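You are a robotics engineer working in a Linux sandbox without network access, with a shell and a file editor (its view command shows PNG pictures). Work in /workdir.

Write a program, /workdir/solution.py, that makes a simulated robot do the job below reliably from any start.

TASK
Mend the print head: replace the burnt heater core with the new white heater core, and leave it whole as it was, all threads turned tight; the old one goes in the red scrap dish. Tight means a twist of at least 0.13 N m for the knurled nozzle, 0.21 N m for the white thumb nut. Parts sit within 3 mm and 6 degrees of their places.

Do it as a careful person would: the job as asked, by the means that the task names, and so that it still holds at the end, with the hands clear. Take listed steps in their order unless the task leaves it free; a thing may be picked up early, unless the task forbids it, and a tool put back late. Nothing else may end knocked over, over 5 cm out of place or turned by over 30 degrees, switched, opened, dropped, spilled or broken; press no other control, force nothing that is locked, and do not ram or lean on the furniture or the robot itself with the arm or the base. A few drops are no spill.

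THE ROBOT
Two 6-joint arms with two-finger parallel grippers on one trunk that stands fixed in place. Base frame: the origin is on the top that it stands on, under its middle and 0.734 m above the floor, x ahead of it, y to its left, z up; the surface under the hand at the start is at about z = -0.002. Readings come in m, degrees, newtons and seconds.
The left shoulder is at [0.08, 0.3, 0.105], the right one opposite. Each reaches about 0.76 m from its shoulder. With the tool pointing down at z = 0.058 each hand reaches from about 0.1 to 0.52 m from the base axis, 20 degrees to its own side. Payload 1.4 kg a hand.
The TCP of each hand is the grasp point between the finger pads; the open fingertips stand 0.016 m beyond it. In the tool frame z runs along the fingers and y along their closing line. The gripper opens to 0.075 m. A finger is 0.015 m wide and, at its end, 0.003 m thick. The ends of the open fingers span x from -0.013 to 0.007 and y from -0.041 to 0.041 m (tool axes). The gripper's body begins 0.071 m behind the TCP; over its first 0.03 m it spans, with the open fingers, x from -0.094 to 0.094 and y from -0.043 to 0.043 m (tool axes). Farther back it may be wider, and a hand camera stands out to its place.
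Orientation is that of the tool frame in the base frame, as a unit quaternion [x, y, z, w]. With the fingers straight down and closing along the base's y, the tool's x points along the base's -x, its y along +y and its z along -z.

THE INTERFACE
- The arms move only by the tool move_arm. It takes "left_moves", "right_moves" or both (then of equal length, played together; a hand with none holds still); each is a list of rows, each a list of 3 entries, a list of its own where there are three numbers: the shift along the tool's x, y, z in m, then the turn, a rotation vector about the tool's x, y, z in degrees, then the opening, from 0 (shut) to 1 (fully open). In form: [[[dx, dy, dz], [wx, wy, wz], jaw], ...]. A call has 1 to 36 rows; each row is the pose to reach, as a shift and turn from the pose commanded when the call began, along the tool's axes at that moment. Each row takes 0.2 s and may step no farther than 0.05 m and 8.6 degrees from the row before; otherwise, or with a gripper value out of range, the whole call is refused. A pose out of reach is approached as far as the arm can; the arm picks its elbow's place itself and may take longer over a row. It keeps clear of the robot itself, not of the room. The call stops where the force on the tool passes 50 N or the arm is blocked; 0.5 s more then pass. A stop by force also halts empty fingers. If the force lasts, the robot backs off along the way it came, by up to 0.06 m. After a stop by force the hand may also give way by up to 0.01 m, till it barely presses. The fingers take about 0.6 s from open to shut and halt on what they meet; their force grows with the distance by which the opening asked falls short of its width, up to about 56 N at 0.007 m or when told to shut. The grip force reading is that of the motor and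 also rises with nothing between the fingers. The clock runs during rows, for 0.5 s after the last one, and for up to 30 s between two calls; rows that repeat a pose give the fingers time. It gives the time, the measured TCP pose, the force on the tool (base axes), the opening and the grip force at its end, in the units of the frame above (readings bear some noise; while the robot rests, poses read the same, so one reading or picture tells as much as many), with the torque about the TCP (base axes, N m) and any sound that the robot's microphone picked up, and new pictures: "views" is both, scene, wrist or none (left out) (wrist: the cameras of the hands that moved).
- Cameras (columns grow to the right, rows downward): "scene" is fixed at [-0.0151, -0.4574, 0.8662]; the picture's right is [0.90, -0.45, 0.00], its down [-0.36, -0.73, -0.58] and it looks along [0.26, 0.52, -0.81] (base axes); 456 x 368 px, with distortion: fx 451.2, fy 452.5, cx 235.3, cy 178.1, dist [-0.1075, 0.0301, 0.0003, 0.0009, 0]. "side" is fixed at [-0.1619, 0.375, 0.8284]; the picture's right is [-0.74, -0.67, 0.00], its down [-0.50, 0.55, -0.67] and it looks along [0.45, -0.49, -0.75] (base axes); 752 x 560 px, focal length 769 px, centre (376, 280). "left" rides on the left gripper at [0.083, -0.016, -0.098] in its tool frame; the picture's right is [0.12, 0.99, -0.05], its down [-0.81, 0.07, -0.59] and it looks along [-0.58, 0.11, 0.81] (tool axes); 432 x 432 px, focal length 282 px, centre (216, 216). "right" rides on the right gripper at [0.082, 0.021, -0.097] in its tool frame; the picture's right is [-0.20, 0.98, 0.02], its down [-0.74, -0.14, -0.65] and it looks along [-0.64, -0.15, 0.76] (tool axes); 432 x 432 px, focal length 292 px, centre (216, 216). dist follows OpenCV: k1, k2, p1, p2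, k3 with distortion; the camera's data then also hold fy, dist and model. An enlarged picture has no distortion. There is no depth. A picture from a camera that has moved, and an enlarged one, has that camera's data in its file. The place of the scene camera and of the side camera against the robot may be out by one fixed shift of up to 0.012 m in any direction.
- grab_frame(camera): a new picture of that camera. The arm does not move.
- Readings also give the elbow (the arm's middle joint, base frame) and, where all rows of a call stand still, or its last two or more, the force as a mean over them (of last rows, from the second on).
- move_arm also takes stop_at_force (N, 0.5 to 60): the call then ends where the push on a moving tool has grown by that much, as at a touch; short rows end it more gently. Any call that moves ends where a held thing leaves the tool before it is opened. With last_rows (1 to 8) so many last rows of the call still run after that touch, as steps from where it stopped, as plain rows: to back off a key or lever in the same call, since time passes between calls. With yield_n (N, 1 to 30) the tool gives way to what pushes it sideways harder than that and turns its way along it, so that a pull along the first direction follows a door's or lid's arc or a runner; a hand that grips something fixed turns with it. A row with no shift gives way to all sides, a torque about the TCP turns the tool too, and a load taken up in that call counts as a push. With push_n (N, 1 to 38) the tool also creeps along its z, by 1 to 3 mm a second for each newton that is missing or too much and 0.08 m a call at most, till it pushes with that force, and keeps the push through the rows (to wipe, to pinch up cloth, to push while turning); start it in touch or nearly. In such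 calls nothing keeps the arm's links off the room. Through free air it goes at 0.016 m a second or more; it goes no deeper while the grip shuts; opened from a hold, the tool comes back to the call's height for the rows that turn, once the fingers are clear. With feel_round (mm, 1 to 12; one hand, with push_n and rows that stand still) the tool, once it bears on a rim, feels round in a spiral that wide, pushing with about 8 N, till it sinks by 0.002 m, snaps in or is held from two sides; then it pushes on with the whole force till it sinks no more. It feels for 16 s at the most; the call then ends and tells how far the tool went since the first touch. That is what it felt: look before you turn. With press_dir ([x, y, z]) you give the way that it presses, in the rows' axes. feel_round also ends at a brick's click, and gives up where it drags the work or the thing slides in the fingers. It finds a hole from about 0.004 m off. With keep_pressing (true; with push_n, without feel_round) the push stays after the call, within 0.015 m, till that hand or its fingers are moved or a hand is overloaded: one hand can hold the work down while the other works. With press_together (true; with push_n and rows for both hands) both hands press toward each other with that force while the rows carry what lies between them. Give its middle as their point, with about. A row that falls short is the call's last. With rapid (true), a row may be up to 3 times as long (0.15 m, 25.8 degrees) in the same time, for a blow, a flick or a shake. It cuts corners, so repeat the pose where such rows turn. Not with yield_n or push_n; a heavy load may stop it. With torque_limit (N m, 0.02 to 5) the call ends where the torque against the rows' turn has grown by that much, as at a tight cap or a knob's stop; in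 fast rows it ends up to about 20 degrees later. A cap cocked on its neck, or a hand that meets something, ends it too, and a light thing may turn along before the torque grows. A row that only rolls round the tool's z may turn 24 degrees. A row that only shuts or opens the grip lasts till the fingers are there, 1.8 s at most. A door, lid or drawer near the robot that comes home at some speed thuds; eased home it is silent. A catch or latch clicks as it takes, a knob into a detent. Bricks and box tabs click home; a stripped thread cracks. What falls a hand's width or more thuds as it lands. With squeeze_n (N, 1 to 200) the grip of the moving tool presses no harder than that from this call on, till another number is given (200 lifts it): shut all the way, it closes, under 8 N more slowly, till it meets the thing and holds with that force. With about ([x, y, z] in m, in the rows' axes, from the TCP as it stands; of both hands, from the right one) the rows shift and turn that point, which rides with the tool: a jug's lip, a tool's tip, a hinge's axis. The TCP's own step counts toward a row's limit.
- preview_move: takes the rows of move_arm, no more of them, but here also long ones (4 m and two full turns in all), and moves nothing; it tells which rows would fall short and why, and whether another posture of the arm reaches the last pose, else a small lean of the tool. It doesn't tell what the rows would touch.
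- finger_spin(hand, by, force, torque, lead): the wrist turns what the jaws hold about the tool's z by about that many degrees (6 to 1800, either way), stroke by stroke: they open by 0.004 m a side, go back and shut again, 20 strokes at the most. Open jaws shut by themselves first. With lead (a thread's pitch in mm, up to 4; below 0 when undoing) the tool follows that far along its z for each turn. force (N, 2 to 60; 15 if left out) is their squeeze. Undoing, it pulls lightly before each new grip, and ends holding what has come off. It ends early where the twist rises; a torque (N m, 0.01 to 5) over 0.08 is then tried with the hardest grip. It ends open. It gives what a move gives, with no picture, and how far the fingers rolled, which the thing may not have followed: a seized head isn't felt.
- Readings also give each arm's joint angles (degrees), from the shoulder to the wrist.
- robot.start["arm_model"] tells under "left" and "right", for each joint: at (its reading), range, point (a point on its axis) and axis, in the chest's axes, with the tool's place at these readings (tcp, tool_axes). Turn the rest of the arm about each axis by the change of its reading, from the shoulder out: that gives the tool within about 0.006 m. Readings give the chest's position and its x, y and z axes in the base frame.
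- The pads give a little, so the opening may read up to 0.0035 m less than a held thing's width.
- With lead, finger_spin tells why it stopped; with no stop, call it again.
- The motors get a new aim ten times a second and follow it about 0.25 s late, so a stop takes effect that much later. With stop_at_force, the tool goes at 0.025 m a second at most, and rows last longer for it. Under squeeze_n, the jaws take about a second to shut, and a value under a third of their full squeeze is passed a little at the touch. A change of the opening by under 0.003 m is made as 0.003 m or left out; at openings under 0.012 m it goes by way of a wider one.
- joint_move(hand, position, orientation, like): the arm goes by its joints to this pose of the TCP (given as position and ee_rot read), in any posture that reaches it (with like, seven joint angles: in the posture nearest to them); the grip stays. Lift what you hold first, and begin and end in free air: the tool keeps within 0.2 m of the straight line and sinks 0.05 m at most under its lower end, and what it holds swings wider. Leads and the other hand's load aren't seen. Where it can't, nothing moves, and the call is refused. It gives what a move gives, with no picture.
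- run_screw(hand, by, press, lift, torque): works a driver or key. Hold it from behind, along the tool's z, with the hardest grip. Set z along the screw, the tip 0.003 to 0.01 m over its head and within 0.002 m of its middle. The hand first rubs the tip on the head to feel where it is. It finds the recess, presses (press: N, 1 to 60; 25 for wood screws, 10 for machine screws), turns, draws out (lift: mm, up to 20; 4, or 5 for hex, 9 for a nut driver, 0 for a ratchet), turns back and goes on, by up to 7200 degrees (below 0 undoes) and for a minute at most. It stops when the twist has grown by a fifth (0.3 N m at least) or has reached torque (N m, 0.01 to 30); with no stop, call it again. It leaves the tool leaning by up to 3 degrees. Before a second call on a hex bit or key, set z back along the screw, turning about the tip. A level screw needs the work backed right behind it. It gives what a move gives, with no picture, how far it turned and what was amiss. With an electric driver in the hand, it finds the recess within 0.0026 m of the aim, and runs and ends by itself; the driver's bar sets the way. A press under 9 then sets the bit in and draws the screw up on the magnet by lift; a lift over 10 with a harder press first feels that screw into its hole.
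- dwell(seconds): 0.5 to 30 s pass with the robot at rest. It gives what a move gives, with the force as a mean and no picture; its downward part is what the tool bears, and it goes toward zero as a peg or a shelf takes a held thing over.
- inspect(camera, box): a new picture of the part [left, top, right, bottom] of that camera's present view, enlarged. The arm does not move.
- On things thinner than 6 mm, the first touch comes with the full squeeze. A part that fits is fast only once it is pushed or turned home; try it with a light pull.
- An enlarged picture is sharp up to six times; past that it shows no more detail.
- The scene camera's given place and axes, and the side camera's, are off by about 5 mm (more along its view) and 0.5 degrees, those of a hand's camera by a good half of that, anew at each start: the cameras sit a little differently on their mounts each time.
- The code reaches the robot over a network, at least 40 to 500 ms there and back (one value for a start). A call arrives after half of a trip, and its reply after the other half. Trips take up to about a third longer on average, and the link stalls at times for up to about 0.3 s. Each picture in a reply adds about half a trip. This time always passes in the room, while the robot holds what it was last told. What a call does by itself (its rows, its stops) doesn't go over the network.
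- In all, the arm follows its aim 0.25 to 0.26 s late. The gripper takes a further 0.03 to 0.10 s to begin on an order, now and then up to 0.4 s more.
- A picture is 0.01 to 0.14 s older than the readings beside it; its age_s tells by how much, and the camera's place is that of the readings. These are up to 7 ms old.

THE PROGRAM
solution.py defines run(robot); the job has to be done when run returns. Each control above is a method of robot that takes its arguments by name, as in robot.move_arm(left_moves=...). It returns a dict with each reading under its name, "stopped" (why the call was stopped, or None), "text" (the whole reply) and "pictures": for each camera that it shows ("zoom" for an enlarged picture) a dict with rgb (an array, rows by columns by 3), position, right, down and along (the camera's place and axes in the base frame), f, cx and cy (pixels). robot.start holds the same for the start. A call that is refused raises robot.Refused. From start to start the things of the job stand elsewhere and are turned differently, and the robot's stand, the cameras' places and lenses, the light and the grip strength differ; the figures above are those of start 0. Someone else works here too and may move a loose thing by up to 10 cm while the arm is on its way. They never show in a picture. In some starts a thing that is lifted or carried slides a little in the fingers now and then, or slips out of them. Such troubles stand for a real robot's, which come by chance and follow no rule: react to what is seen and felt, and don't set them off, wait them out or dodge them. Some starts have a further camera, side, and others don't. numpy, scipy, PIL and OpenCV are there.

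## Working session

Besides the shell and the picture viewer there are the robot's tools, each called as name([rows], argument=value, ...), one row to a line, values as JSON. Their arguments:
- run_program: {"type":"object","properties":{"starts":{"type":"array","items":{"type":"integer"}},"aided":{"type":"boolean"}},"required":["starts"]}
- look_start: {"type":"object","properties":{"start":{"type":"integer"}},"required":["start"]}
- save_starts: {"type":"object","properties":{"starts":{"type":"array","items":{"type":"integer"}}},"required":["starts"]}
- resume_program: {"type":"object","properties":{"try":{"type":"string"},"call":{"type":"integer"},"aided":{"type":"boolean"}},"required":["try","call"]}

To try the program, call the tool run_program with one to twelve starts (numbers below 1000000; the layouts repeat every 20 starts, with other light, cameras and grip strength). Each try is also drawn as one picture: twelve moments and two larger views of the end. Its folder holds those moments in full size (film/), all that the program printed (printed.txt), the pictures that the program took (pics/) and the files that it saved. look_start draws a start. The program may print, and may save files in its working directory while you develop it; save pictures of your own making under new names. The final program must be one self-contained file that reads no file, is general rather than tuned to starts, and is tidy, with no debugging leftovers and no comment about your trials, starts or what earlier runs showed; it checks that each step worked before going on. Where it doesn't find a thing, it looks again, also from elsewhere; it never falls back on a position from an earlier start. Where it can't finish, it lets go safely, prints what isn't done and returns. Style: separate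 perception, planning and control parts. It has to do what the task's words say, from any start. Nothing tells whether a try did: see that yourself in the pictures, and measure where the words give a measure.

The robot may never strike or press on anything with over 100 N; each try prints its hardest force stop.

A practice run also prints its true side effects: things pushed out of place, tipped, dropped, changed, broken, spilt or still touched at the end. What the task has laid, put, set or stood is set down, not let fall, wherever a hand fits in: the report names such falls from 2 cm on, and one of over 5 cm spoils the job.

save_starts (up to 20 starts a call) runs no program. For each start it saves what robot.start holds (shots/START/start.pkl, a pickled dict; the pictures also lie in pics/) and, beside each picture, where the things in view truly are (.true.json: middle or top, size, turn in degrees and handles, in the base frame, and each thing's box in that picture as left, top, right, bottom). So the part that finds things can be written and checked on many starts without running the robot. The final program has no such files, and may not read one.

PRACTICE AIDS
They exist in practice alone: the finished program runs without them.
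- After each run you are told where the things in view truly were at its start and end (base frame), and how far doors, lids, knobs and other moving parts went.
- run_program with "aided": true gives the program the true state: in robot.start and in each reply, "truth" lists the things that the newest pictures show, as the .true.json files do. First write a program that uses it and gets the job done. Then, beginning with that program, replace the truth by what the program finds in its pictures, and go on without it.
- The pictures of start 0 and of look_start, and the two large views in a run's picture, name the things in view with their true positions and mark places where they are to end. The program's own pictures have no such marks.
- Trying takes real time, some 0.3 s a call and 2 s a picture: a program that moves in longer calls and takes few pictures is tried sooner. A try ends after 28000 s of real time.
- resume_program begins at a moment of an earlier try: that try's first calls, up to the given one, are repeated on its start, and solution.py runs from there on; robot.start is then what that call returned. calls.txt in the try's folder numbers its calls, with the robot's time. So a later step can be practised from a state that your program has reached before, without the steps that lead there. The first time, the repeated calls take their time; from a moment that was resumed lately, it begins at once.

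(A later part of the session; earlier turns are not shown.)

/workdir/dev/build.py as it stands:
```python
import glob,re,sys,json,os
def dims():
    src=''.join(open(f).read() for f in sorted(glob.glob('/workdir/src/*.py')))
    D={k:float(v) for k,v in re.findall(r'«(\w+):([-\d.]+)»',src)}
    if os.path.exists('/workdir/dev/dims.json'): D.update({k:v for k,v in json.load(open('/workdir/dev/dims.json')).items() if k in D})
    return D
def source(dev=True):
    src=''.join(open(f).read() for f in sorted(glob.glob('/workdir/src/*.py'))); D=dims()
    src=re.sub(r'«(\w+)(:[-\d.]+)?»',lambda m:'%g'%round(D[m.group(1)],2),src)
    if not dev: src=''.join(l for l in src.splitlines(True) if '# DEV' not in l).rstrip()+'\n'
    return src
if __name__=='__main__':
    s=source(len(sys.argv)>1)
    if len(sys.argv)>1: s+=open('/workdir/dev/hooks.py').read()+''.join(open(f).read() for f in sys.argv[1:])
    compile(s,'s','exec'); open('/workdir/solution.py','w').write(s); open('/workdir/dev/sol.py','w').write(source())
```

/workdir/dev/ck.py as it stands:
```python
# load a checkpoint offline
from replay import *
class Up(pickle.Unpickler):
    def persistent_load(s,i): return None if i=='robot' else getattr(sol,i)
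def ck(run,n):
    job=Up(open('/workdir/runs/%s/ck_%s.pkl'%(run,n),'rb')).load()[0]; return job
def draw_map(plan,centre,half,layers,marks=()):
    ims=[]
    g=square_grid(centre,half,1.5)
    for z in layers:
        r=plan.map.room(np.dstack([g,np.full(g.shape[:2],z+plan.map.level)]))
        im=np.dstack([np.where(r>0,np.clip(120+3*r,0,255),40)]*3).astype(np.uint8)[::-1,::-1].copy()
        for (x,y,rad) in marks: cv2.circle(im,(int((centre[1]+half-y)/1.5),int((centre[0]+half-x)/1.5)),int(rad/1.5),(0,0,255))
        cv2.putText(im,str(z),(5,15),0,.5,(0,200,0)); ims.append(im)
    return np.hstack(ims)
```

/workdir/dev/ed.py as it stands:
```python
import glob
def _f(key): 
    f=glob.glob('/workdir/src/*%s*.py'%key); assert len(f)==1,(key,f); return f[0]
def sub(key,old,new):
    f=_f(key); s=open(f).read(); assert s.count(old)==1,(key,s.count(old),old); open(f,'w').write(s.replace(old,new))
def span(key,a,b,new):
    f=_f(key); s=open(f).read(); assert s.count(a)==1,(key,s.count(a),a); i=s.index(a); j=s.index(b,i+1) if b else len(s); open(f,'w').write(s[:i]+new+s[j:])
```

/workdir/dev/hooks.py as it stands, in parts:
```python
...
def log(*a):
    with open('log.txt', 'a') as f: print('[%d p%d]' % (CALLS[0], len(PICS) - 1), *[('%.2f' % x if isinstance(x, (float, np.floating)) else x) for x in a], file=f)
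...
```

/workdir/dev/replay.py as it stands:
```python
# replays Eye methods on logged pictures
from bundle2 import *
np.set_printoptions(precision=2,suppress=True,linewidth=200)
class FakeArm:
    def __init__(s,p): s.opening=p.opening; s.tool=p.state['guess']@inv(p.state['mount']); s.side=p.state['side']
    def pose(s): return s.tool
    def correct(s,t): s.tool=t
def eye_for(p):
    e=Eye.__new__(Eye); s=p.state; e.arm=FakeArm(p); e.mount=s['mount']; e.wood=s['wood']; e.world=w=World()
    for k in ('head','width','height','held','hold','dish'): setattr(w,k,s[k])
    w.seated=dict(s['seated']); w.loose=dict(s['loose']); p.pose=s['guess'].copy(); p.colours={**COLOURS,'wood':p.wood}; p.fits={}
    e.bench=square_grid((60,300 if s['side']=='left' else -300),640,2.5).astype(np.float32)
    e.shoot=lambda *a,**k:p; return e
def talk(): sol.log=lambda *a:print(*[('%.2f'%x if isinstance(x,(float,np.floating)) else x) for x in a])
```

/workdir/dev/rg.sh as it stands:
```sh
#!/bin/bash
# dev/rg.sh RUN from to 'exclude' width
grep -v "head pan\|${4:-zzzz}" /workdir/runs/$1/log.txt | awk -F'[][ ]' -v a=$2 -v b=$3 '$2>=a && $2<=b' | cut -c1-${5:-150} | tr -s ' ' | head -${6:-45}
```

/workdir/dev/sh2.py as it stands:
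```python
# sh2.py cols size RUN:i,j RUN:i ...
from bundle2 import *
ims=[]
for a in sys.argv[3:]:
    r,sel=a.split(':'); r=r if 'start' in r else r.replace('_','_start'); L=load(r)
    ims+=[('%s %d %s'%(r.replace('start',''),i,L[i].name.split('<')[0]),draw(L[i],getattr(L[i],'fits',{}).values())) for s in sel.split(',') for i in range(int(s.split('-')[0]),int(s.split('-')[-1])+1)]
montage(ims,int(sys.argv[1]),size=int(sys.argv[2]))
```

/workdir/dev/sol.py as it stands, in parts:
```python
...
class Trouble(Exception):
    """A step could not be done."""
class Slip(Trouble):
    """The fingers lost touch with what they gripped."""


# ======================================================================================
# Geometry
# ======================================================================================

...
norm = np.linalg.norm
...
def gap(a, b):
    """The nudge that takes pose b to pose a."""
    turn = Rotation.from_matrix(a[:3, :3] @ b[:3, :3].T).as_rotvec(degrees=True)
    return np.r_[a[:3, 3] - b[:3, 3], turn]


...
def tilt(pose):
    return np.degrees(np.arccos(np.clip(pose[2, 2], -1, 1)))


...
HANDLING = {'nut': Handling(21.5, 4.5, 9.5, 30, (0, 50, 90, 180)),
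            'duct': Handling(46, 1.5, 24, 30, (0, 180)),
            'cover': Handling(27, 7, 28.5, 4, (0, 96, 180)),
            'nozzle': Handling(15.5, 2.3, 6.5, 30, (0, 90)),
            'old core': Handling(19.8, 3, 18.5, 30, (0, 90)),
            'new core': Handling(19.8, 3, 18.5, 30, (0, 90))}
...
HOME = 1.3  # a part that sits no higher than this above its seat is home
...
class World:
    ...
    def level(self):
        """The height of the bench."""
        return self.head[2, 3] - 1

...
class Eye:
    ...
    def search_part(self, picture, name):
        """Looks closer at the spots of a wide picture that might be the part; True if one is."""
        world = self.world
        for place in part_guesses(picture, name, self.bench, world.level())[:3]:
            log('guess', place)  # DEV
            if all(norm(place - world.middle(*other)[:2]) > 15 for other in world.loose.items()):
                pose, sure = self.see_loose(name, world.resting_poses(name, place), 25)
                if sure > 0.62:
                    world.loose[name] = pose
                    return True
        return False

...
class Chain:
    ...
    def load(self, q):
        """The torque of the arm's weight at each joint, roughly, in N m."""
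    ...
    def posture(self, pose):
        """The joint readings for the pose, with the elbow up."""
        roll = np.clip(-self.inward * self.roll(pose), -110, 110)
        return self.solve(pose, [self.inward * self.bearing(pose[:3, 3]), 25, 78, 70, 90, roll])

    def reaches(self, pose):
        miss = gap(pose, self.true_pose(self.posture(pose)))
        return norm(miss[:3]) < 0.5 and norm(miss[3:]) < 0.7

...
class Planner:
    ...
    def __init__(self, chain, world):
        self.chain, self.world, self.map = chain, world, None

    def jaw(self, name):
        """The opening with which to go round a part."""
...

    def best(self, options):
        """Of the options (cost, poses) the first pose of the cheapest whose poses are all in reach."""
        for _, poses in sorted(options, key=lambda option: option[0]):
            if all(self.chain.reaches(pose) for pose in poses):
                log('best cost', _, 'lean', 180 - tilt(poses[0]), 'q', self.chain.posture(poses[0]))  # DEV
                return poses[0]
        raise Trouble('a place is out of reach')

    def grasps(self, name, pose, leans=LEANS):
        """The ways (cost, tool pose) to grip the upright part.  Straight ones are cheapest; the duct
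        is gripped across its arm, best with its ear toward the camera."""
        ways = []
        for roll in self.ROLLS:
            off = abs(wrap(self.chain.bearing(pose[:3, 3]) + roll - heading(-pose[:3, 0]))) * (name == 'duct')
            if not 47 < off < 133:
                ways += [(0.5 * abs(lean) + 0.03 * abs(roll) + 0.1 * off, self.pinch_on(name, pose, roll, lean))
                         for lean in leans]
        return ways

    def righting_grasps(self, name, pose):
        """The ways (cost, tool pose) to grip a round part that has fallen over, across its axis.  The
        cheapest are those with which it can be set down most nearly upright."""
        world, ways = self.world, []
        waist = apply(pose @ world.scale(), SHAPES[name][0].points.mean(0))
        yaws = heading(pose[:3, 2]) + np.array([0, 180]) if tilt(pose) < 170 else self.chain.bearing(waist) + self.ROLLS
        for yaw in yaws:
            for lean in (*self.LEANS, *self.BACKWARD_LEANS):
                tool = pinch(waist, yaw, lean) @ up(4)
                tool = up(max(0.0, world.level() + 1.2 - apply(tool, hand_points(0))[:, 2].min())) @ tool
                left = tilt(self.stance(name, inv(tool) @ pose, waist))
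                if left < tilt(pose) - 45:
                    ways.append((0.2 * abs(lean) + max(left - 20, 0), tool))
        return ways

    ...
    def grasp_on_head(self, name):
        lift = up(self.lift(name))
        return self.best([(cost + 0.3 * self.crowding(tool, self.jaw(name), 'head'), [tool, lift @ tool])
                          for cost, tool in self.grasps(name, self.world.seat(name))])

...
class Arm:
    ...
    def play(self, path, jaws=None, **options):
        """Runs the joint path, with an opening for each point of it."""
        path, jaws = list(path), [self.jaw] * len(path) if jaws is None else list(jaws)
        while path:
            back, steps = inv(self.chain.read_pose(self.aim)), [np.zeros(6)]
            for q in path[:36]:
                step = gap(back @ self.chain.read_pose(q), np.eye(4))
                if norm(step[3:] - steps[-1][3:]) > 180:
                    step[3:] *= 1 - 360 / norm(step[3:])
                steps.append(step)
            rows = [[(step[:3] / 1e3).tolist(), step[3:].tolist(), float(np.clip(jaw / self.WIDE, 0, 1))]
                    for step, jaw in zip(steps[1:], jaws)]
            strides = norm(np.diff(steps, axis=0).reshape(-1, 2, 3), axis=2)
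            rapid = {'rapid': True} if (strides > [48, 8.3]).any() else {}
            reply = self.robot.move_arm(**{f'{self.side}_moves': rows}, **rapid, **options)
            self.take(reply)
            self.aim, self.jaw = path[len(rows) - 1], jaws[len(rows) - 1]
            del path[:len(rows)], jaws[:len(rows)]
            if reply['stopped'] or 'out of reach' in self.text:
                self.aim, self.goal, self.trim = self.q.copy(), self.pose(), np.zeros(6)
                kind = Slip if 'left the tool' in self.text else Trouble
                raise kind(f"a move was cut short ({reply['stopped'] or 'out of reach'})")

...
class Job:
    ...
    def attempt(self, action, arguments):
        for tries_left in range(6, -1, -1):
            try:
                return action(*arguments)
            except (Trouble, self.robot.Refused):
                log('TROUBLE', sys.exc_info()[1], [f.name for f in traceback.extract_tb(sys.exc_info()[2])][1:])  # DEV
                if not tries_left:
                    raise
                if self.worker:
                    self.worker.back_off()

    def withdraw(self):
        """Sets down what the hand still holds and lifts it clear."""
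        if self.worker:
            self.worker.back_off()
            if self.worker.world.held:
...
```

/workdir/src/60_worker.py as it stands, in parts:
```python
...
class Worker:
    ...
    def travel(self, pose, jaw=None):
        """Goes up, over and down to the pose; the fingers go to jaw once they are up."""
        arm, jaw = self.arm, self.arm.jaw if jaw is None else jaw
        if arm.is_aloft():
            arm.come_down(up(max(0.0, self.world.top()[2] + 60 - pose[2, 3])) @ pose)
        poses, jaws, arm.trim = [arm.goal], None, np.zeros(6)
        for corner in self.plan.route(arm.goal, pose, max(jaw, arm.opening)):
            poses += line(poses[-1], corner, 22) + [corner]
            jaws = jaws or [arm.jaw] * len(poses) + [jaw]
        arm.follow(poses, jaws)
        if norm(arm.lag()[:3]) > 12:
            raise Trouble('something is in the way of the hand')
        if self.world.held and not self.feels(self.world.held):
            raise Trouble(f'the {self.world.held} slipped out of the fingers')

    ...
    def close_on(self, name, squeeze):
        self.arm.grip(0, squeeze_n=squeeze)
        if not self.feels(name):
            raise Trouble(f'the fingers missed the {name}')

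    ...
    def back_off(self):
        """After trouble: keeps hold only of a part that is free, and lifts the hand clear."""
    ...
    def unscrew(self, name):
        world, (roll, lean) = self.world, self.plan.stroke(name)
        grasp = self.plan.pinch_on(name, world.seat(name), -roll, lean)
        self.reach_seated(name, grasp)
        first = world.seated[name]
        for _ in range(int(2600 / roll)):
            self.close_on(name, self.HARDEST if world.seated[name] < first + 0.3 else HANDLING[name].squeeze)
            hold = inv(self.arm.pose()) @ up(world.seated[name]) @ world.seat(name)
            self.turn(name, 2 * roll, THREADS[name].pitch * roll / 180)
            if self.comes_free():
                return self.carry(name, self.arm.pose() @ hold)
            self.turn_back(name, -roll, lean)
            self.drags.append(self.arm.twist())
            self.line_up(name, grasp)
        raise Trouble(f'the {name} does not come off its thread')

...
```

```bash
cd /workdir && dev/rg.sh 029_start208 340 356 'route\|\] head\|peaks' 130; dev/rg.sh 029_start208 410 480 'route\|\] head\|peaks\|\] fit\|slide\|hover' 230;  grep -h "REPLY.*reach" runs/029_start204/log.txt | tail -1| cut -c1-300; dev/rg.sh 029_start205 120 138 'route\|\] head\|peaks' 130; cat > dev/t22.py <<'E'
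from ck import *
for r in sys.argv[1:]:
    P=load(r.replace('_','_start')); print(r+':'+','.join(str(i) for i,p in enumerate(P) if 'search_part<recover' in p.name),end=' ')
E
cd dev; python3 t22.py 029_200 029_202 029_204 029_208 029_203 029_207
```

```text
[344 p87] guess [ 252.5 -242.5]
[344 p87] guess [442.5 130. ]
[345 p88] fit new core 0.16 0.34 [-0.86 1.42 0.22 0. 0. 0.71] 90
[345 p88] fit new core 0.13 0.15 [ 0.22 1.57 0.55 0. 0. -0. ] 0
[345 p88] guess [415. 27.5]
[346 p89] fit new core 0.19 0.33 [-1.07 -0.46 -0.24 0. 0. -2.59] 90
[346 p89] fit new core 0.15 0.11 [ 0.3 0.6 0.16 0. -0. -0. ] 0
[348 p90] guess [ 392.5 -125. ]
[349 p91] fit new core 0.23 -0.09 [ 0.78 -0.12 -0.06 0. 0. 0. ] 0
[349 p91] fit new core 0.80 0.60 [-0.42 -0.04 -0.3 -0. -0. 5.65] 90
[349 p91] best cost 205.04 lean 15.00 q [ 26.61 27.79 93.29 59.49 74.19 -100.29]
[351 p92] fit new core 0.92 0.70 [-0.14 0.24 0.15 0. 0. 0.32] 90
[351 p92] fetch 0.80 [ 391.56 -120.31 5.94] level -3.05 miss [ 1.28 -0.43 -50.72 0.04 0.53 -0.26]
[353 p93] fit new core 0.97 0.80 [ 0.52 -0.43 0.26 -0. -0. -0.11] 90
[353 p93] fetch 0.88 [ 390.72 -119.49 6.2 ] level -3.05 miss [ 0.33 -1.31 -24.35 -0.22 0.05 -0.41]
[354 p93] TROUBLE something is in the way of the hand ['install', 'fetch', 'pick_up', 'pick_up', 'settle']
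[413 p104] best cost 204.17 lean 15.00 q [ 26.94 27.91 93.06 59.56 74.19 -100.1 ]
[415 p105] fetch 0.83 [ 391.54 -119.26 6.51] level -3.05 miss [ 0.3 -2.62 -50.75 -0.25 0.42 1.1 ]
[417 p106] fetch 0.91 [ 390.88 -119.22 6.32] level -3.05 miss [ 0.98 -2.92 -25.42 -0.04 -0.22 -1.86]
[421 p107] fetch 0.72 [ 391. -118.79 6.55] level -3.05 miss [-0.04 0.42 0.75 -0.08 -0.15 -0.5 ]
[424 p108] best cost 32.96 lean 32.01 q [ 42.74 37.88 92.65 76.6 104.71 -28.44]
[426 p109] spot 0.66 1.00
[430 p109] set down new core [-1.38 2.79 0.61 0.28 -0.37 0.68]
[435 p110] guess [ 295. -165.]
[436 p111] best cost 15.77 lean 0.00 q [ 37.22 10.8 118.28 49.02 89.1 -53.66]
[438 p112] fetch 0.88 [ 293.62 -163.16 -4.04] level -3.05 miss [ 0.12 0.5 -53.1 -0.09 0.23 -0.48]
[440 p113] fetch 0.92 [ 293.71 -163.48 -3.18] level -3.05 miss [ 1.35 -2.06 -24.7 -0.11 0.12 -0.32]
[443 p114] fetch 0.82 [ 293.97 -163.39 -3.64] level -3.05 miss [ 0.69 -0.66 -0.33 -0.14 -0.03 -0.56]
[446 p115] best cost 18.78 lean 0.10 q [ 51.83 7.4 102.78 67.76 89.05 24.92]
[463 p120] STEP fit the nozzle
[463 p120] CHECKPOINT 9 call 463 t 907.90
[465 p121] guess [275. 115.]
[466 p122] guess [320. 162.5]
[467 p123] guess [367.5 130. ]
[470 p125] guess [277.5 112.5]
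[471 p126] guess [320. 162.5]
[472 p127] guess [ 102.5 -202.5]
[473 p128] best cost 108.69 lean 30.00 q [ 88.12 9.4 134.83 63.61 96.92 -14.63]
[474 p128] REPLY move_arm None ["right hand out of reach, approached as far as the arm can: row 18 (row 18: the arm would meet the robot's body; short by 0.013 m and 0.0 degrees)"]
[474 p128] TROUBLE a move was cut short (out of reach) ['install', 'fetch', 'pick_up', 'pick_up', 'travel', 'follow', 'play', 'play']
[478 p128] best cost 108.69 lean 30.00 q [ 88.12 9.4 134.83 63.61 96.92 -14.63]
[479 p128] REPLY move_arm None ["right hand out of reach, approached as far as the arm can: row 11 (row 11: the arm would meet the robot's body; short by 0.015 m and 0.0 degrees)"]
[479 p128] TROUBLE a move was cut short (out of reach) ['install', 'fetch', 'pick_up', 'pick_up', 'travel', 'follow', 'play', 'play']
[339 p90] REPLY move_arm None ["left hand out of reach, approached as far as the arm can: row 8 (row 8: the arm would meet the robot's body; short by 0.002 m and 8.0 degrees)"]
[120 p34] DROPPED nut
[120 p34] TROUBLE test ['remove', 'take', 'take_off', 'let_fall']
[126 p35] fit nut 0.92 0.90 [ 0.02 -0.03 -2.75 0.02 0.01 0. ] 0
[130 p37] fit nut 1.00 0.90 [-0.01 -0. 0.89 0. -0. -0. ] 0
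[130 p37] line up nut 3.64 [-0.6 0.01 4.59 -0.02 0.19 0.01] bias [-0.67 -0.13 0.98 -0.11 0.23 -0.1 ]
[132 p38] fit nut 0.99 0.87 [-0.01 -0. 0.26 0. -0.01 -0. ] 0
[132 p38] line up nut 3.90 [-0.05 0.57 -0.43 0.09 -0.03 0.05] bias [-0.66 -0. 0.68 -0.09 0.32 -0.05]
[134 p38] REPLY move_arm stopped in row 15 (right hand): the held thing left the tool; the commanded pose is now the measured one 
[135 p38] pull 7 5.39
[136 p38] pull 15 13.69
[136 p38] TROUBLE the nut slipped out of the fingers ['remove', 'take', 'take_off', 'take_off']
029_200:44,62,78,97,108 029_202:57,74,75,94,107,114,136 029_204:47,64,146,147,148,150,158 029_208:52,69,88,89,91,111,122,123,124,126,127,128 029_203:47,50,51,52,55 029_207:48 
```

```bash
cd /workdir/dev && python3 sh2.py 6 210 029_200:44,62,78,97 029_202:57,75,114,136 029_204:47,64,146,150,158 029_208:91,128 029_203:45,46,55 029_207:46,47,48
```

```text
(no output)
```

View /workdir/pics/a.png

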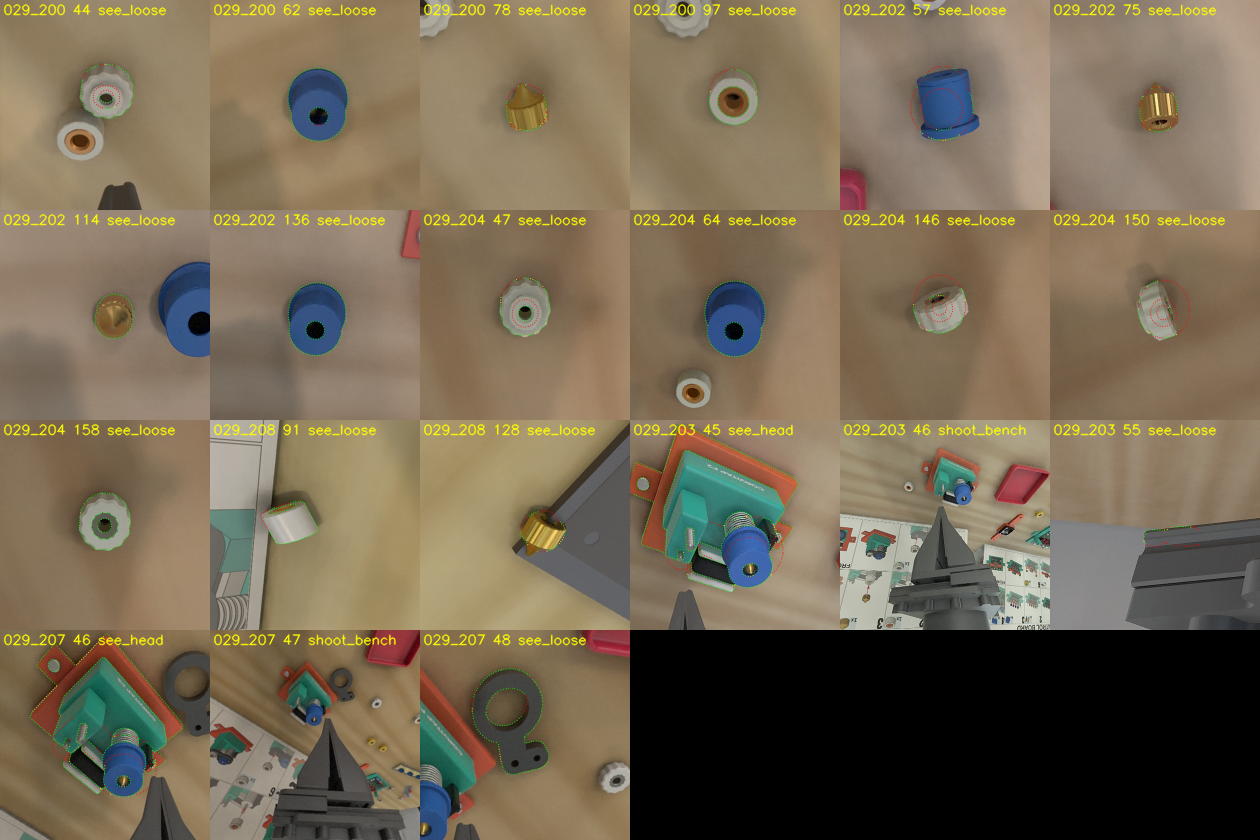

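```bash
cd /workdir/dev && cat > _e.py <<'E'
from ed import *
sub('10_geometry','''    """The fingers lost touch with what they gripped."""
''','''    """The fingers lost touch with what they gripped."""


class Blocked(Trouble):
    """The hand did not get where it was sent."""
''')
sub('50_arm',"Slip if 'left the tool' in self.text else Trouble","Slip if 'left the tool' in self.text else Blocked")
sub('50_arm',"raise Trouble('something is in the way","raise Blocked('something is in the way")
sub('60_worker',"raise Trouble('something is in the way","raise Blocked('something is in the way")
sub('45_plan','''        self.chain, self.world, self.map = chain, world, None
''','''        self.chain, self.world, self.map = chain, world, None
        self.chosen, self.shunned = [], []
''')
span('45_plan','    def best(self, options):','    def grasps(self','''    def best(self, options):
        """Of the options (cost, poses) the first pose of the cheapest whose poses are all in reach."""
        def cost(option):
            unlike = [norm(gap(option[1][0], pose) * [1, 1, 1, 1.5, 1.5, 0.7]) for pose in self.shunned]
            return option[0] + sum(3 * max(0.0, 40 - distance) for distance in unlike)

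        for _, poses in sorted(options, key=cost):
            if all(self.chain.reaches(pose) for pose in poses):
                log('best cost', _, 'lean', 180 - tilt(poses[0]), 'q', self.chain.posture(poses[0]))  # DEV
                self.chosen = poses[:1]
                return poses[0]
        raise Trouble('a place is out of reach')

    def shun(self):
        """Makes poses like the one chosen last dearer."""
        self.shunned += self.chosen
        self.chosen = []
        self.grasp_on_head.cache_clear()

''')
sub('45_plan','''                if left < tilt(pose) - 45:
                    ways.append((0.2 * abs(lean) + max(left - 20, 0), tool))''','''                ways.append((0.2 * abs(lean) + max(left - 20, 0), tool))''')
sub('70_job','''            except (Trouble, self.robot.Refused):
                log(''','''            except (Trouble, self.robot.Refused) as trouble:
                log(''')
sub('70_job','''                if self.worker:
                    self.worker.back_off()

    def withdraw''','''                if self.worker:
                    if isinstance(trouble, Blocked):
                        self.worker.plan.shun()
                    with suppress(Trouble):
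                        self.worker.back_off()

    def withdraw''')
sub('60_worker','''        for _ in range(int(2600 / roll)):
            self.close_on(name, self.HARDEST if world.seated[name] < first + 0.3 else HANDLING[name].squeeze)
''','''        for turned in range(0, 5200, 2 * roll):
            stiff = world.seated[name] < first + 0.3 and (first < HOME or turned > 0)
            self.close_on(name, self.HARDEST if stiff else HANDLING[name].squeeze)
''')
sub('38_eye','world.level())[:3]:','world.level())[:5]:')
E
python3 _e.py; cd .. && python3 dev/build.py dev/full.py && python3 dev/check.py; sed -n '/def back_off/,/# ---- On the bench/p' src/60_worker.py
```

```text
undefined self in top
long lines [] lines 1830
    def back_off(self):
        """After trouble: keeps hold only of a part that is free, and lifts the hand clear."""
        arm, world = self.arm, self.world
        arm.grip(arm.jaw)
        if world.held and not self.feels(world.held):
            world.lose(world.held, arm.pose() @ world.hold)
            world.held = None
        if not world.held:
            arm.grip(arm.opening + 8)
        arm.relax()
        if world.head is not None:
            arm.move(up(max(0.0, world.top()[2] + 50 - arm.goal[2, 3])) @ arm.goal, 8)

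    # ---- On the bench
```

```bash
cd /workdir && ls src dev runs | head -80 && wc -l src/*
```

```text
dev:
_e.py
b1.py
b2.py
build.py
bundle.py
bundle2.py
cal1.pkl
cal2.pkl
check.py
ck.py
e1.py
e2.py
ed.py
exp1.py
exp2.py
exp3.py
exp4.py
expc.py
expd.py
full.py
hooks.py
lg.sh
lib0.py
maps.py
model0.py
mont.py
replay.py
res.py
rg.sh
setdims.py
sh2.py
show.py
sol.py
stop3.py
t1.py
t10.py
t11.py
t12.py
t13.py
t14.py
t15.py
t16.py
t17.py
t18.py
t19.py
t2.py
t20.py
t21.py
t22.py
t3.py
t4.py
t5.py
t6.py
t7.py
t8.py
t9.py
tw.py
vis0.py

runs:
002_start0
003_start0
005_start0
005_start16
005_start8
006_start0
007_start0
008_start0
009_start0
010_start0
011_start0
012_start0
013_start0
014_start0
015_start0
016_start0
017_start0
018_start0
019_start0
  105 src/10_geometry.py
   50 src/20_models.py
   74 src/21_shapes.py
   74 src/25_world.py
  215 src/30_tracker.py
   98 src/35_spotting.py
  203 src/38_eye.py
  121 src/40_kin.py
  254 src/45_plan.py
  146 src/50_arm.py
  407 src/60_worker.py
  112 src/70_job.py
 1859 total
```

```bash
cd /workdir && cat src/60_worker.py
```

```text
# ======================================================================================
# Control: the skills of the arm that does the work
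# ======================================================================================

class Worker:
    LIGHT, FIRM, HARDEST = 12, 40, 200  # squeezes; under the light one the fingers slip on a seated thread

    def __init__(self, eye):
        self.eye, self.arm, self.world = eye, eye.arm, eye.world
        self.plan = Planner(self.arm.chain, self.world)
        self.drags = [0.05]  # the twist that the wrist's own friction shows

    # ---- Looking round

    def study_head(self):
        """Calibrates the camera and the arm from close views all round the head."""
        arm, eye = self.arm, self.eye
        arm.grip(60)
        arm.come_down(self.plan.viewpoint(self.world.top(), 0, 55))
        mounted, good = eye.calibrate_mount(), 0
        if not eye.study_head(self.world.head, [10, 10, 10, 2, 2, 3, 4], (40, 30, 20, 12, 8, 5, 3, 3), 25):
            raise Trouble('the head is not to be seen from close by')
        for roll in (50, 100, 0, -50, -100):
            arm.move(self.plan.viewpoint(self.world.top(), roll, 25), shake=1.0)
            if mounted < 0.8:
                mounted = max(mounted, eye.calibrate_mount())
            good += eye.study_head(self.world.head, [5, 5, 5, 1.5, 1.5, 1.5, 0.5], (24, 16, 10, 6, 3, 3))
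        log('misses', arm.chain.misses.round(1).tolist())  # DEV
        if mounted < 0.45 or good < 3:
            raise Trouble('the hand camera could not be calibrated')

    def survey(self, lost=None):
        """Maps the bench from aloft, and finds the dish and the lost part."""
        arm, eye, world = self.arm, self.eye, self.world
        arm.rise()
        arm.grip(0)
        pictures = []
        for view in self.plan.lookouts():
            arm.look_out(*view)
            pictures.append(eye.shoot_bench())
            if lost and lost not in world.loose:
                eye.search_part(pictures[-1], lost)
        dish = find_dish(pictures, eye.bench, world.level())
        if dish is None:
            raise Trouble('the dish is not to be found')
        world.dish = dish
        self.plan.map = BenchMap(pictures, arm.chain.points[0], world)
        if lost and lost not in world.loose:
            raise Trouble(f'the {lost} is not to be found')

    def recover(self, name):
        """Finds the part if it is missing: round where it was, on its seat, or anywhere on the bench."""
        eye, world = self.eye, self.world
        for roll in (0, 90, -90, None):
            if name in (world.held, *world.seated, *world.loose):
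                return
            if roll is None:
                return self.survey(name)
            self.travel(self.plan.viewpoint(world.lost[name], roll, 38), 0)
            if norm(world.lost[name][:2] - world.seat(name)[:2, 3]) < 40:
                with suppress(Trouble):
                    eye.see_seated(name, 0.6)
            if name not in world.seated:
                eye.search_part(eye.shoot_bench(), name)

    # ---- Moving and gripping

    def travel(self, pose, jaw=None):
        """Goes up, over and down to the pose; the fingers go to jaw once they are up."""
        arm, jaw = self.arm, self.arm.jaw if jaw is None else jaw
        if arm.is_aloft():
            arm.come_down(up(max(0.0, self.world.top()[2] + 60 - pose[2, 3])) @ pose)
        poses, jaws, arm.trim = [arm.goal], None, np.zeros(6)
        for corner in self.plan.route(arm.goal, pose, max(jaw, arm.opening)):
            poses += line(poses[-1], corner, 22) + [corner]
            jaws = jaws or [arm.jaw] * len(poses) + [jaw]
        arm.follow(poses, jaws)
        if norm(arm.lag()[:3]) > 12:
            raise Blocked('something is in the way of the hand')
        if self.world.held and not self.feels(self.world.held):
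            raise Trouble(f'the {self.world.held} slipped out of the fingers')

    def feels(self, name):
        """Whether the fingers stand as far apart as the part is wide; the cover is soft."""
        width = HANDLING[name].width * self.world.width
        return (0.4 * width if name == 'cover' else width - 3.5) < self.arm.opening < width + 2.5

    def close_on(self, name, squeeze):
        self.arm.grip(0, squeeze_n=squeeze)
        if not self.feels(name):
            raise Trouble(f'the fingers missed the {name}')

    def carry(self, name, pose):
        """Notes that the part, at this pose, now goes with the hand."""
        world = self.world
        world.seated.pop(name, None)
        world.loose.pop(name, None)
        world.held, world.hold = name, inv(self.arm.pose()) @ pose
        world.hold[1, 3] = 0

    def let_go(self, name, lift):
        self.arm.grip(self.plan.jaw(name))
        self.world.held = None
        self.arm.move(up(lift) @ self.arm.goal, 8)

    def back_off(self):
        """After trouble: keeps hold only of a part that is free, and lifts the hand clear."""
        arm, world = self.arm, self.world
        arm.grip(arm.jaw)
        if world.held and not self.feels(world.held):
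            world.lose(world.held, arm.pose() @ world.hold)
            world.held = None
        if not world.held:
            arm.grip(arm.opening + 8)
        arm.relax()
        if world.head is not None:
            arm.move(up(max(0.0, world.top()[2] + 50 - arm.goal[2, 3])) @ arm.goal, 8)

    # ---- On the bench

    def pick_up(self, name):
        """Finds the loose part, again and again on the way down, and takes it; gives its planned pose in the tool."""
        arm, eye, world = self.arm, self.eye, self.world
        tool = self.plan.grasp_on_bench(name)
        grasp = inv(world.loose[name]) @ tool
        self.travel(up(50) @ tool, self.plan.jaw(name))
        for reach, height, least in ((45, 25, 0.55), (12, 0, 0.4), (5, 0, 0.3), (5, 0, 0.3)):
            expected = world.loose[name]
            seen, sure = eye.see_loose(name, [expected], reach)
            log('fetch', sure, seen[:3, 3], 'level', world.level(), 'miss', gap(seen @ grasp, arm.pose()))  # DEV
            if sure < least or norm(gap(seen, expected) * [1, 1, 1, 0, 0, 1]) > 20:
                world.lose(name, expected if sure < least else seen)
                raise Trouble(f'the {name} is not where it was')
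            world.loose[name] = seen
            if norm(gap(seen @ grasp, arm.pose())[:3]) < 1.2:
                break
            arm.settle(up(height) @ seen @ grasp, 1 + height)
        self.close_on(name, HANDLING[name].squeeze)
        self.carry(name, world.loose[name])
        arm.move(up(25) @ arm.goal, 6)
        eye.see_held()
        return inv(grasp)

    def fetch(self, name):
        """Takes the part from the bench, and sets it down and takes it anew until it is held as its seat needs."""
        for _ in range(4):
            if self.world.held:
                self.park()
                self.recover(name)
            if self.plan.suits_seat(name, self.pick_up(name)):
                return
        raise Trouble(f'the {name} cannot be gripped as its seat needs')

    def set_down(self, tool):
        """Lowers the held part toward the tool pose until it stands, and lets go."""
        arm, world = self.arm, self.world
        name = world.held
        arm.move(up(12) @ tool)
        free = arm.lag()[2]
        for height in range(4, -20, -4):
            arm.move(up(height) @ tool, 3)
            if arm.lag()[2] - free > 2.5:
                break
        else:
            raise Trouble(f'nothing bears the {name} where it was to stand')
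        log('set down', name, gap(arm.pose(), tool))  # DEV
        if gap(arm.pose(), tool)[2] > 8:
            world.taken.append((tool @ world.hold)[:3, 3])
            raise Trouble(f'something lies where the {name} was to stand')
        arm.relax()
        pose = arm.pose() @ world.hold
        world.loose[name] = frame(pose[:3, 3], (0, 0, heading(pose[:3, 0])))
        if tilt(pose) > 15:
            world.lose(name, pose)
        self.let_go(name, 25)

    def park(self):
        """Stands the held part on a free spot of the bench."""
        world = self.world
        for least in (0.85, 0.85, 0.7, 0.0):
            tool = self.plan.setting_down(self.plan.parking_spots())
            spot = (tool @ world.hold)[:3, 3]
            self.travel(up(110) @ tool)
            if self.eye.share_round(bare_wood, spot, 25) >= least:
                return self.set_down(tool)
            world.taken.append(spot)

    def over_dish(self, tool, spot, heights, least):
        """Whether the dish shows all round the spot from each of these heights above the tool pose."""
        for height in heights:
            self.arm.move(up(height) @ tool)
            if self.eye.share_round(red_things, spot, 27) < least:
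                return False
        return True

    def scrap(self):
        """Stands the held part in the dish, and sees that it is there."""
        world, name = self.world, self.world.held
        away = np.r_[world.dish - world.top()[:2], 0]
        middle = np.r_[world.dish, world.level() + 4]
        tool = self.plan.setting_down([(0, middle), (5, middle + 8 * away / norm(away))], 'dish')
        self.travel(up(110) @ tool)
        if self.over_dish(tool, middle, (110, 35), 0.8):
            self.set_down(tool)
            if self.over_dish(tool, middle, (110,), 0.55):
                return
        self.survey()
        if world.held or norm(world.dish - middle[:2]) > 20:
            raise Trouble('the dish is not where it was')

    # ---- On the head

    def reach_seated(self, name, grasp):
        """Brings the open fingers round the seated part; grasp is the tool's pose if it sits fully home."""
        self.travel(up(self.plan.lift(name) + 8) @ grasp, self.plan.jaw(name))
        self.eye.locate()
        self.arm.move(up(8) @ grasp, 8)
        self.line_up(name, grasp)

    def line_up(self, name, grasp):
        for _ in range(4):
            tool = up(self.eye.see_seated(name)) @ grasp
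            miss = norm(gap(self.arm.pose(), tool)[:3])
            log('line up', name, self.world.seated[name], gap(self.arm.pose(), tool), 'bias', self.arm.bias)  # DEV
            if miss > 1:
                self.arm.settle(tool, 1)
            if miss < 2.5:
                self.arm.goal = tool
                return
        raise Trouble(f'the fingers do not line up with the {name}')

    def turn(self, name, angle, rise=0.0, press=0.0):
        """Turns the gripped part about its stud, as far as the arm can follow and the fingers hold."""
        axis, count, poses = self.world.seat(name), int(abs(angle) / 15.1) + 1, []
        for t in np.arange(1, count + 1) / count:
            pose = up(rise * t) @ axis @ spin(angle * t) @ inv(axis) @ self.arm.goal
            if poses and not self.arm.chain.reaches(pose):
                break
            poses.append(pose)
        with suppress(Slip):
            self.arm.follow([up(-press) @ pose for pose in poses] + poses[-1:])

    def turn_back(self, name, roll, lean):
        """Lets go of the threaded part, and brings the open fingers round it again at another roll."""
        arm, pose = self.arm, up(self.world.seated[name]) @ self.world.seat(name)
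        now = arm.chain.roll(arm.goal)
        arc = [self.plan.pinch_on(name, up(12) @ pose, r, lean)
               for r in np.linspace(now, roll, int(abs(roll - now) / 22) + 2)]
        poses = [arm.goal] * 2 + line(arm.goal, arc[0], 15) + arc[1:] + arc[-1:] * 2
        arm.follow(poses + [up(-6) @ arc[-1], up(-12) @ arc[-1]], [arm.jaw, self.plan.jaw(name)])

    def comes_free(self):
        """Pulls lightly on the gripped part, and leaves it lifted if it follows."""
        arm, tool, height = self.arm, self.arm.goal, self.arm.pose()[2, 3]
        for pull, least in ((7, 1.0), (15, 6.0)):
            arm.move(up(pull) @ tool, 8)
            log('pull', pull, arm.pose()[2, 3] - height)  # DEV
            if arm.pose()[2, 3] - height < least:
                arm.goal = tool
                return False
        return True

    def unscrew(self, name):
        world, (roll, lean) = self.world, self.plan.stroke(name)
        grasp = self.plan.pinch_on(name, world.seat(name), -roll, lean)
        self.reach_seated(name, grasp)
        first = world.seated[name]
        for turned in range(0, 5200, 2 * roll):
            stiff = world.seated[name] < first + 0.3 and (first < HOME or turned > 0)
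            self.close_on(name, self.HARDEST if stiff else HANDLING[name].squeeze)
            hold = inv(self.arm.pose()) @ up(world.seated[name]) @ world.seat(name)
            self.turn(name, 2 * roll, THREADS[name].pitch * roll / 180)
            if self.comes_free():
                return self.carry(name, self.arm.pose() @ hold)
            self.turn_back(name, -roll, lean)
            self.drags.append(self.arm.twist())
            self.line_up(name, grasp)
        raise Trouble(f'the {name} does not come off its thread')

    def pull_off(self, name):
        arm, world = self.arm, self.world
        self.reach_seated(name, self.plan.grasp_on_head(name))
        self.close_on(name, self.FIRM)
        tool, hold = arm.goal, inv(arm.pose()) @ up(world.seated[name]) @ world.seat(name)
        for pull in range(8, 75, 6):
            arm.move(up(pull) @ tool, 4)
            log('pull', pull, gap(arm.pose(), tool), arm.force, arm.opening)  # DEV
            if gap(arm.pose(), tool)[2] > self.plan.lift(name) - 5:
                self.carry(name, arm.pose() @ hold)
                return arm.grip(0, squeeze_n=HANDLING[name].squeeze)
        raise Trouble(f'the {name} does not come off')

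    def take_off(self, name):
        (self.unscrew if name in THREADS else self.pull_off)(name)
        if not self.feels(name):
            raise Trouble(f'the {name} slipped out of the fingers')
        self.arm.move(up(12) @ self.arm.goal, 6)
        self.eye.see_held()

    def take(self, name):
        """Gets the part into the hand from wherever it is."""
        self.recover(name)
        if name in self.world.seated:
            self.take_off(name)
        elif not self.world.held:
            self.pick_up(name)

    def slide_on(self, tool, start, end):
        """Lowers the held part from start to end above the tool pose, stirring it where it catches."""
        arm = self.arm
        for height in np.linspace(start - 9, end - 5, int((start - end) / 7) + 2):
            arm.move(up(height) @ tool, 2.5)
            for radius in (1.5, 3, 4.5, None):
                log('slide', height, gap(arm.pose(), tool), arm.force)  # DEV
                if gap(arm.pose(), tool)[2] < max(height + 3.5, end + 1.8):
                    break
                if radius is None:
                    raise Trouble(f'the {self.world.held} does not go on')
                ring = lathe([(radius, height - radius)], sides=8)
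                arm.follow([frame(shift) @ tool for shift in ring] + [up(height - radius) @ tool])
        return gap(arm.pose(), tool)[2]

    def put_on(self, name):
        """Puts the held part on its seat, and a threaded one on the start of its thread."""
        arm, eye, world = self.arm, self.eye, self.world
        seat, lift = self.plan.seating(name), self.plan.lift(name)
        self.travel(up(lift + 8) @ seat @ inv(world.hold))
        for _ in range(4):
            eye.locate()
            eye.see_held()
            tool = seat @ inv(world.hold)
            log('hover', gap(arm.pose(), up(lift) @ tool), 'bias', arm.bias)  # DEV
            if norm(gap(arm.pose(), up(lift) @ tool)[:3] * [1, 1, 0.3]) < 0.7:
                break
            arm.settle(up(lift) @ tool, 0.6)
        height = self.slide_on(tool, lift, rest_of(name))
        arm.goal = up(height) @ tool
        if name in THREADS:
            self.turn(name, -105 - arm.chain.roll(tool), press=4)
        arm.relax()
        self.let_go(name, 0)
        world.seated[name] = height
        eye.see_seated(name)

    def press_home(self, name):
        """Presses on top of the part with the fingertips until it snaps in."""
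        arm, world = self.arm, self.world
        grasp = self.plan.grasp_on_head(name)
        tall = np.ptp(world.corners(name, np.eye(4))[:, 2]) - HANDLING[name].tip * world.height
        touch = up(tall + world.seated[name]) @ grasp
        self.travel(up(8) @ touch, 14 * world.width)
        self.eye.locate()
        arm.settle(up(3) @ touch)
        arm.move(touch)
        for force in range(6, 39, 4):
            arm.push(force)
            log('push', force, arm.lag(), arm.force)  # DEV
            if arm.snapped or norm(arm.lag()[:2]) > 5:
                break
        arm.push(0)
        arm.move(up(10) @ touch)
        arm.grip(self.plan.jaw(name))
        if self.eye.see_seated(name) > 0.4 and not arm.snapped:
            raise Trouble(f'the {name} does not snap in')

    def tighten(self, name, least_roll):
        """Turns the gripped part on by small steps, until the twist is well over what is asked, for
        friction shows in it, or the fingers slip.  True if the part is tight."""
        arm, least = self.arm, THREADS[name].twist
        twists, best, start = [0.0], 0.0, arm.chain.roll(arm.goal)
        while best < least + 0.17 and arm.chain.roll(arm.goal) > max(least_roll + 10, start - 100):
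            self.turn(name, -np.clip((least + 0.17 - twists[-1]) / 0.02, 3, 8))
            twists.append(arm.twist() - np.median(self.drags))
            log('tighten', arm.chain.roll(arm.goal), twists[-1], arm.torque, arm.lag(), arm.force)  # DEV
            best = max(best, np.mean(twists[-2:]))
            if len(twists) > 5 and max(twists[-2:]) < 0.06:
                return False
        return best > least + 0.05

    def screw_down(self, name):
        """Runs the part down with a grip that slips once it is seated, then tightens it; leaves it
        where it is if the thread does not take."""
        arm, world, (roll, lean) = self.arm, self.world, self.plan.stroke(name)
        grasp = self.plan.pinch_on(name, world.seat(name), roll, lean)
        self.reach_seated(name, grasp)
        lead, heights, snug = THREADS[name].pitch * roll / 180, [np.inf] * 2, False
        first = world.seated[name]
        for turned in range(0, 6000, 2 * roll):
            heights.append(world.seated[name])
            if turned > 1400 and heights[-1] > max(first - 0.7, HOME):
                return
            if snug or heights[-3] - heights[-1] < lead / 2:
                self.close_on(name, self.HARDEST)
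                if self.tighten(name, -roll):
                    self.let_go(name, 12)
                    return self.eye.see_seated(name)
                heights, snug = [np.inf] * 2, False
            else:
                self.close_on(name, self.LIGHT)
                self.turn(name, -2 * roll, -lead, press=4 * (heights[-1] > THREADS[name].rest - 2))
                snug = arm.twist() - np.median(self.drags) > 0.07
                log('run down', arm.twist(), np.median(self.drags), arm.torque, arm.lag())  # DEV
            self.turn_back(name, roll, lean)
            self.line_up(name, grasp)
        raise Trouble(f'the {name} does not get tight')
```

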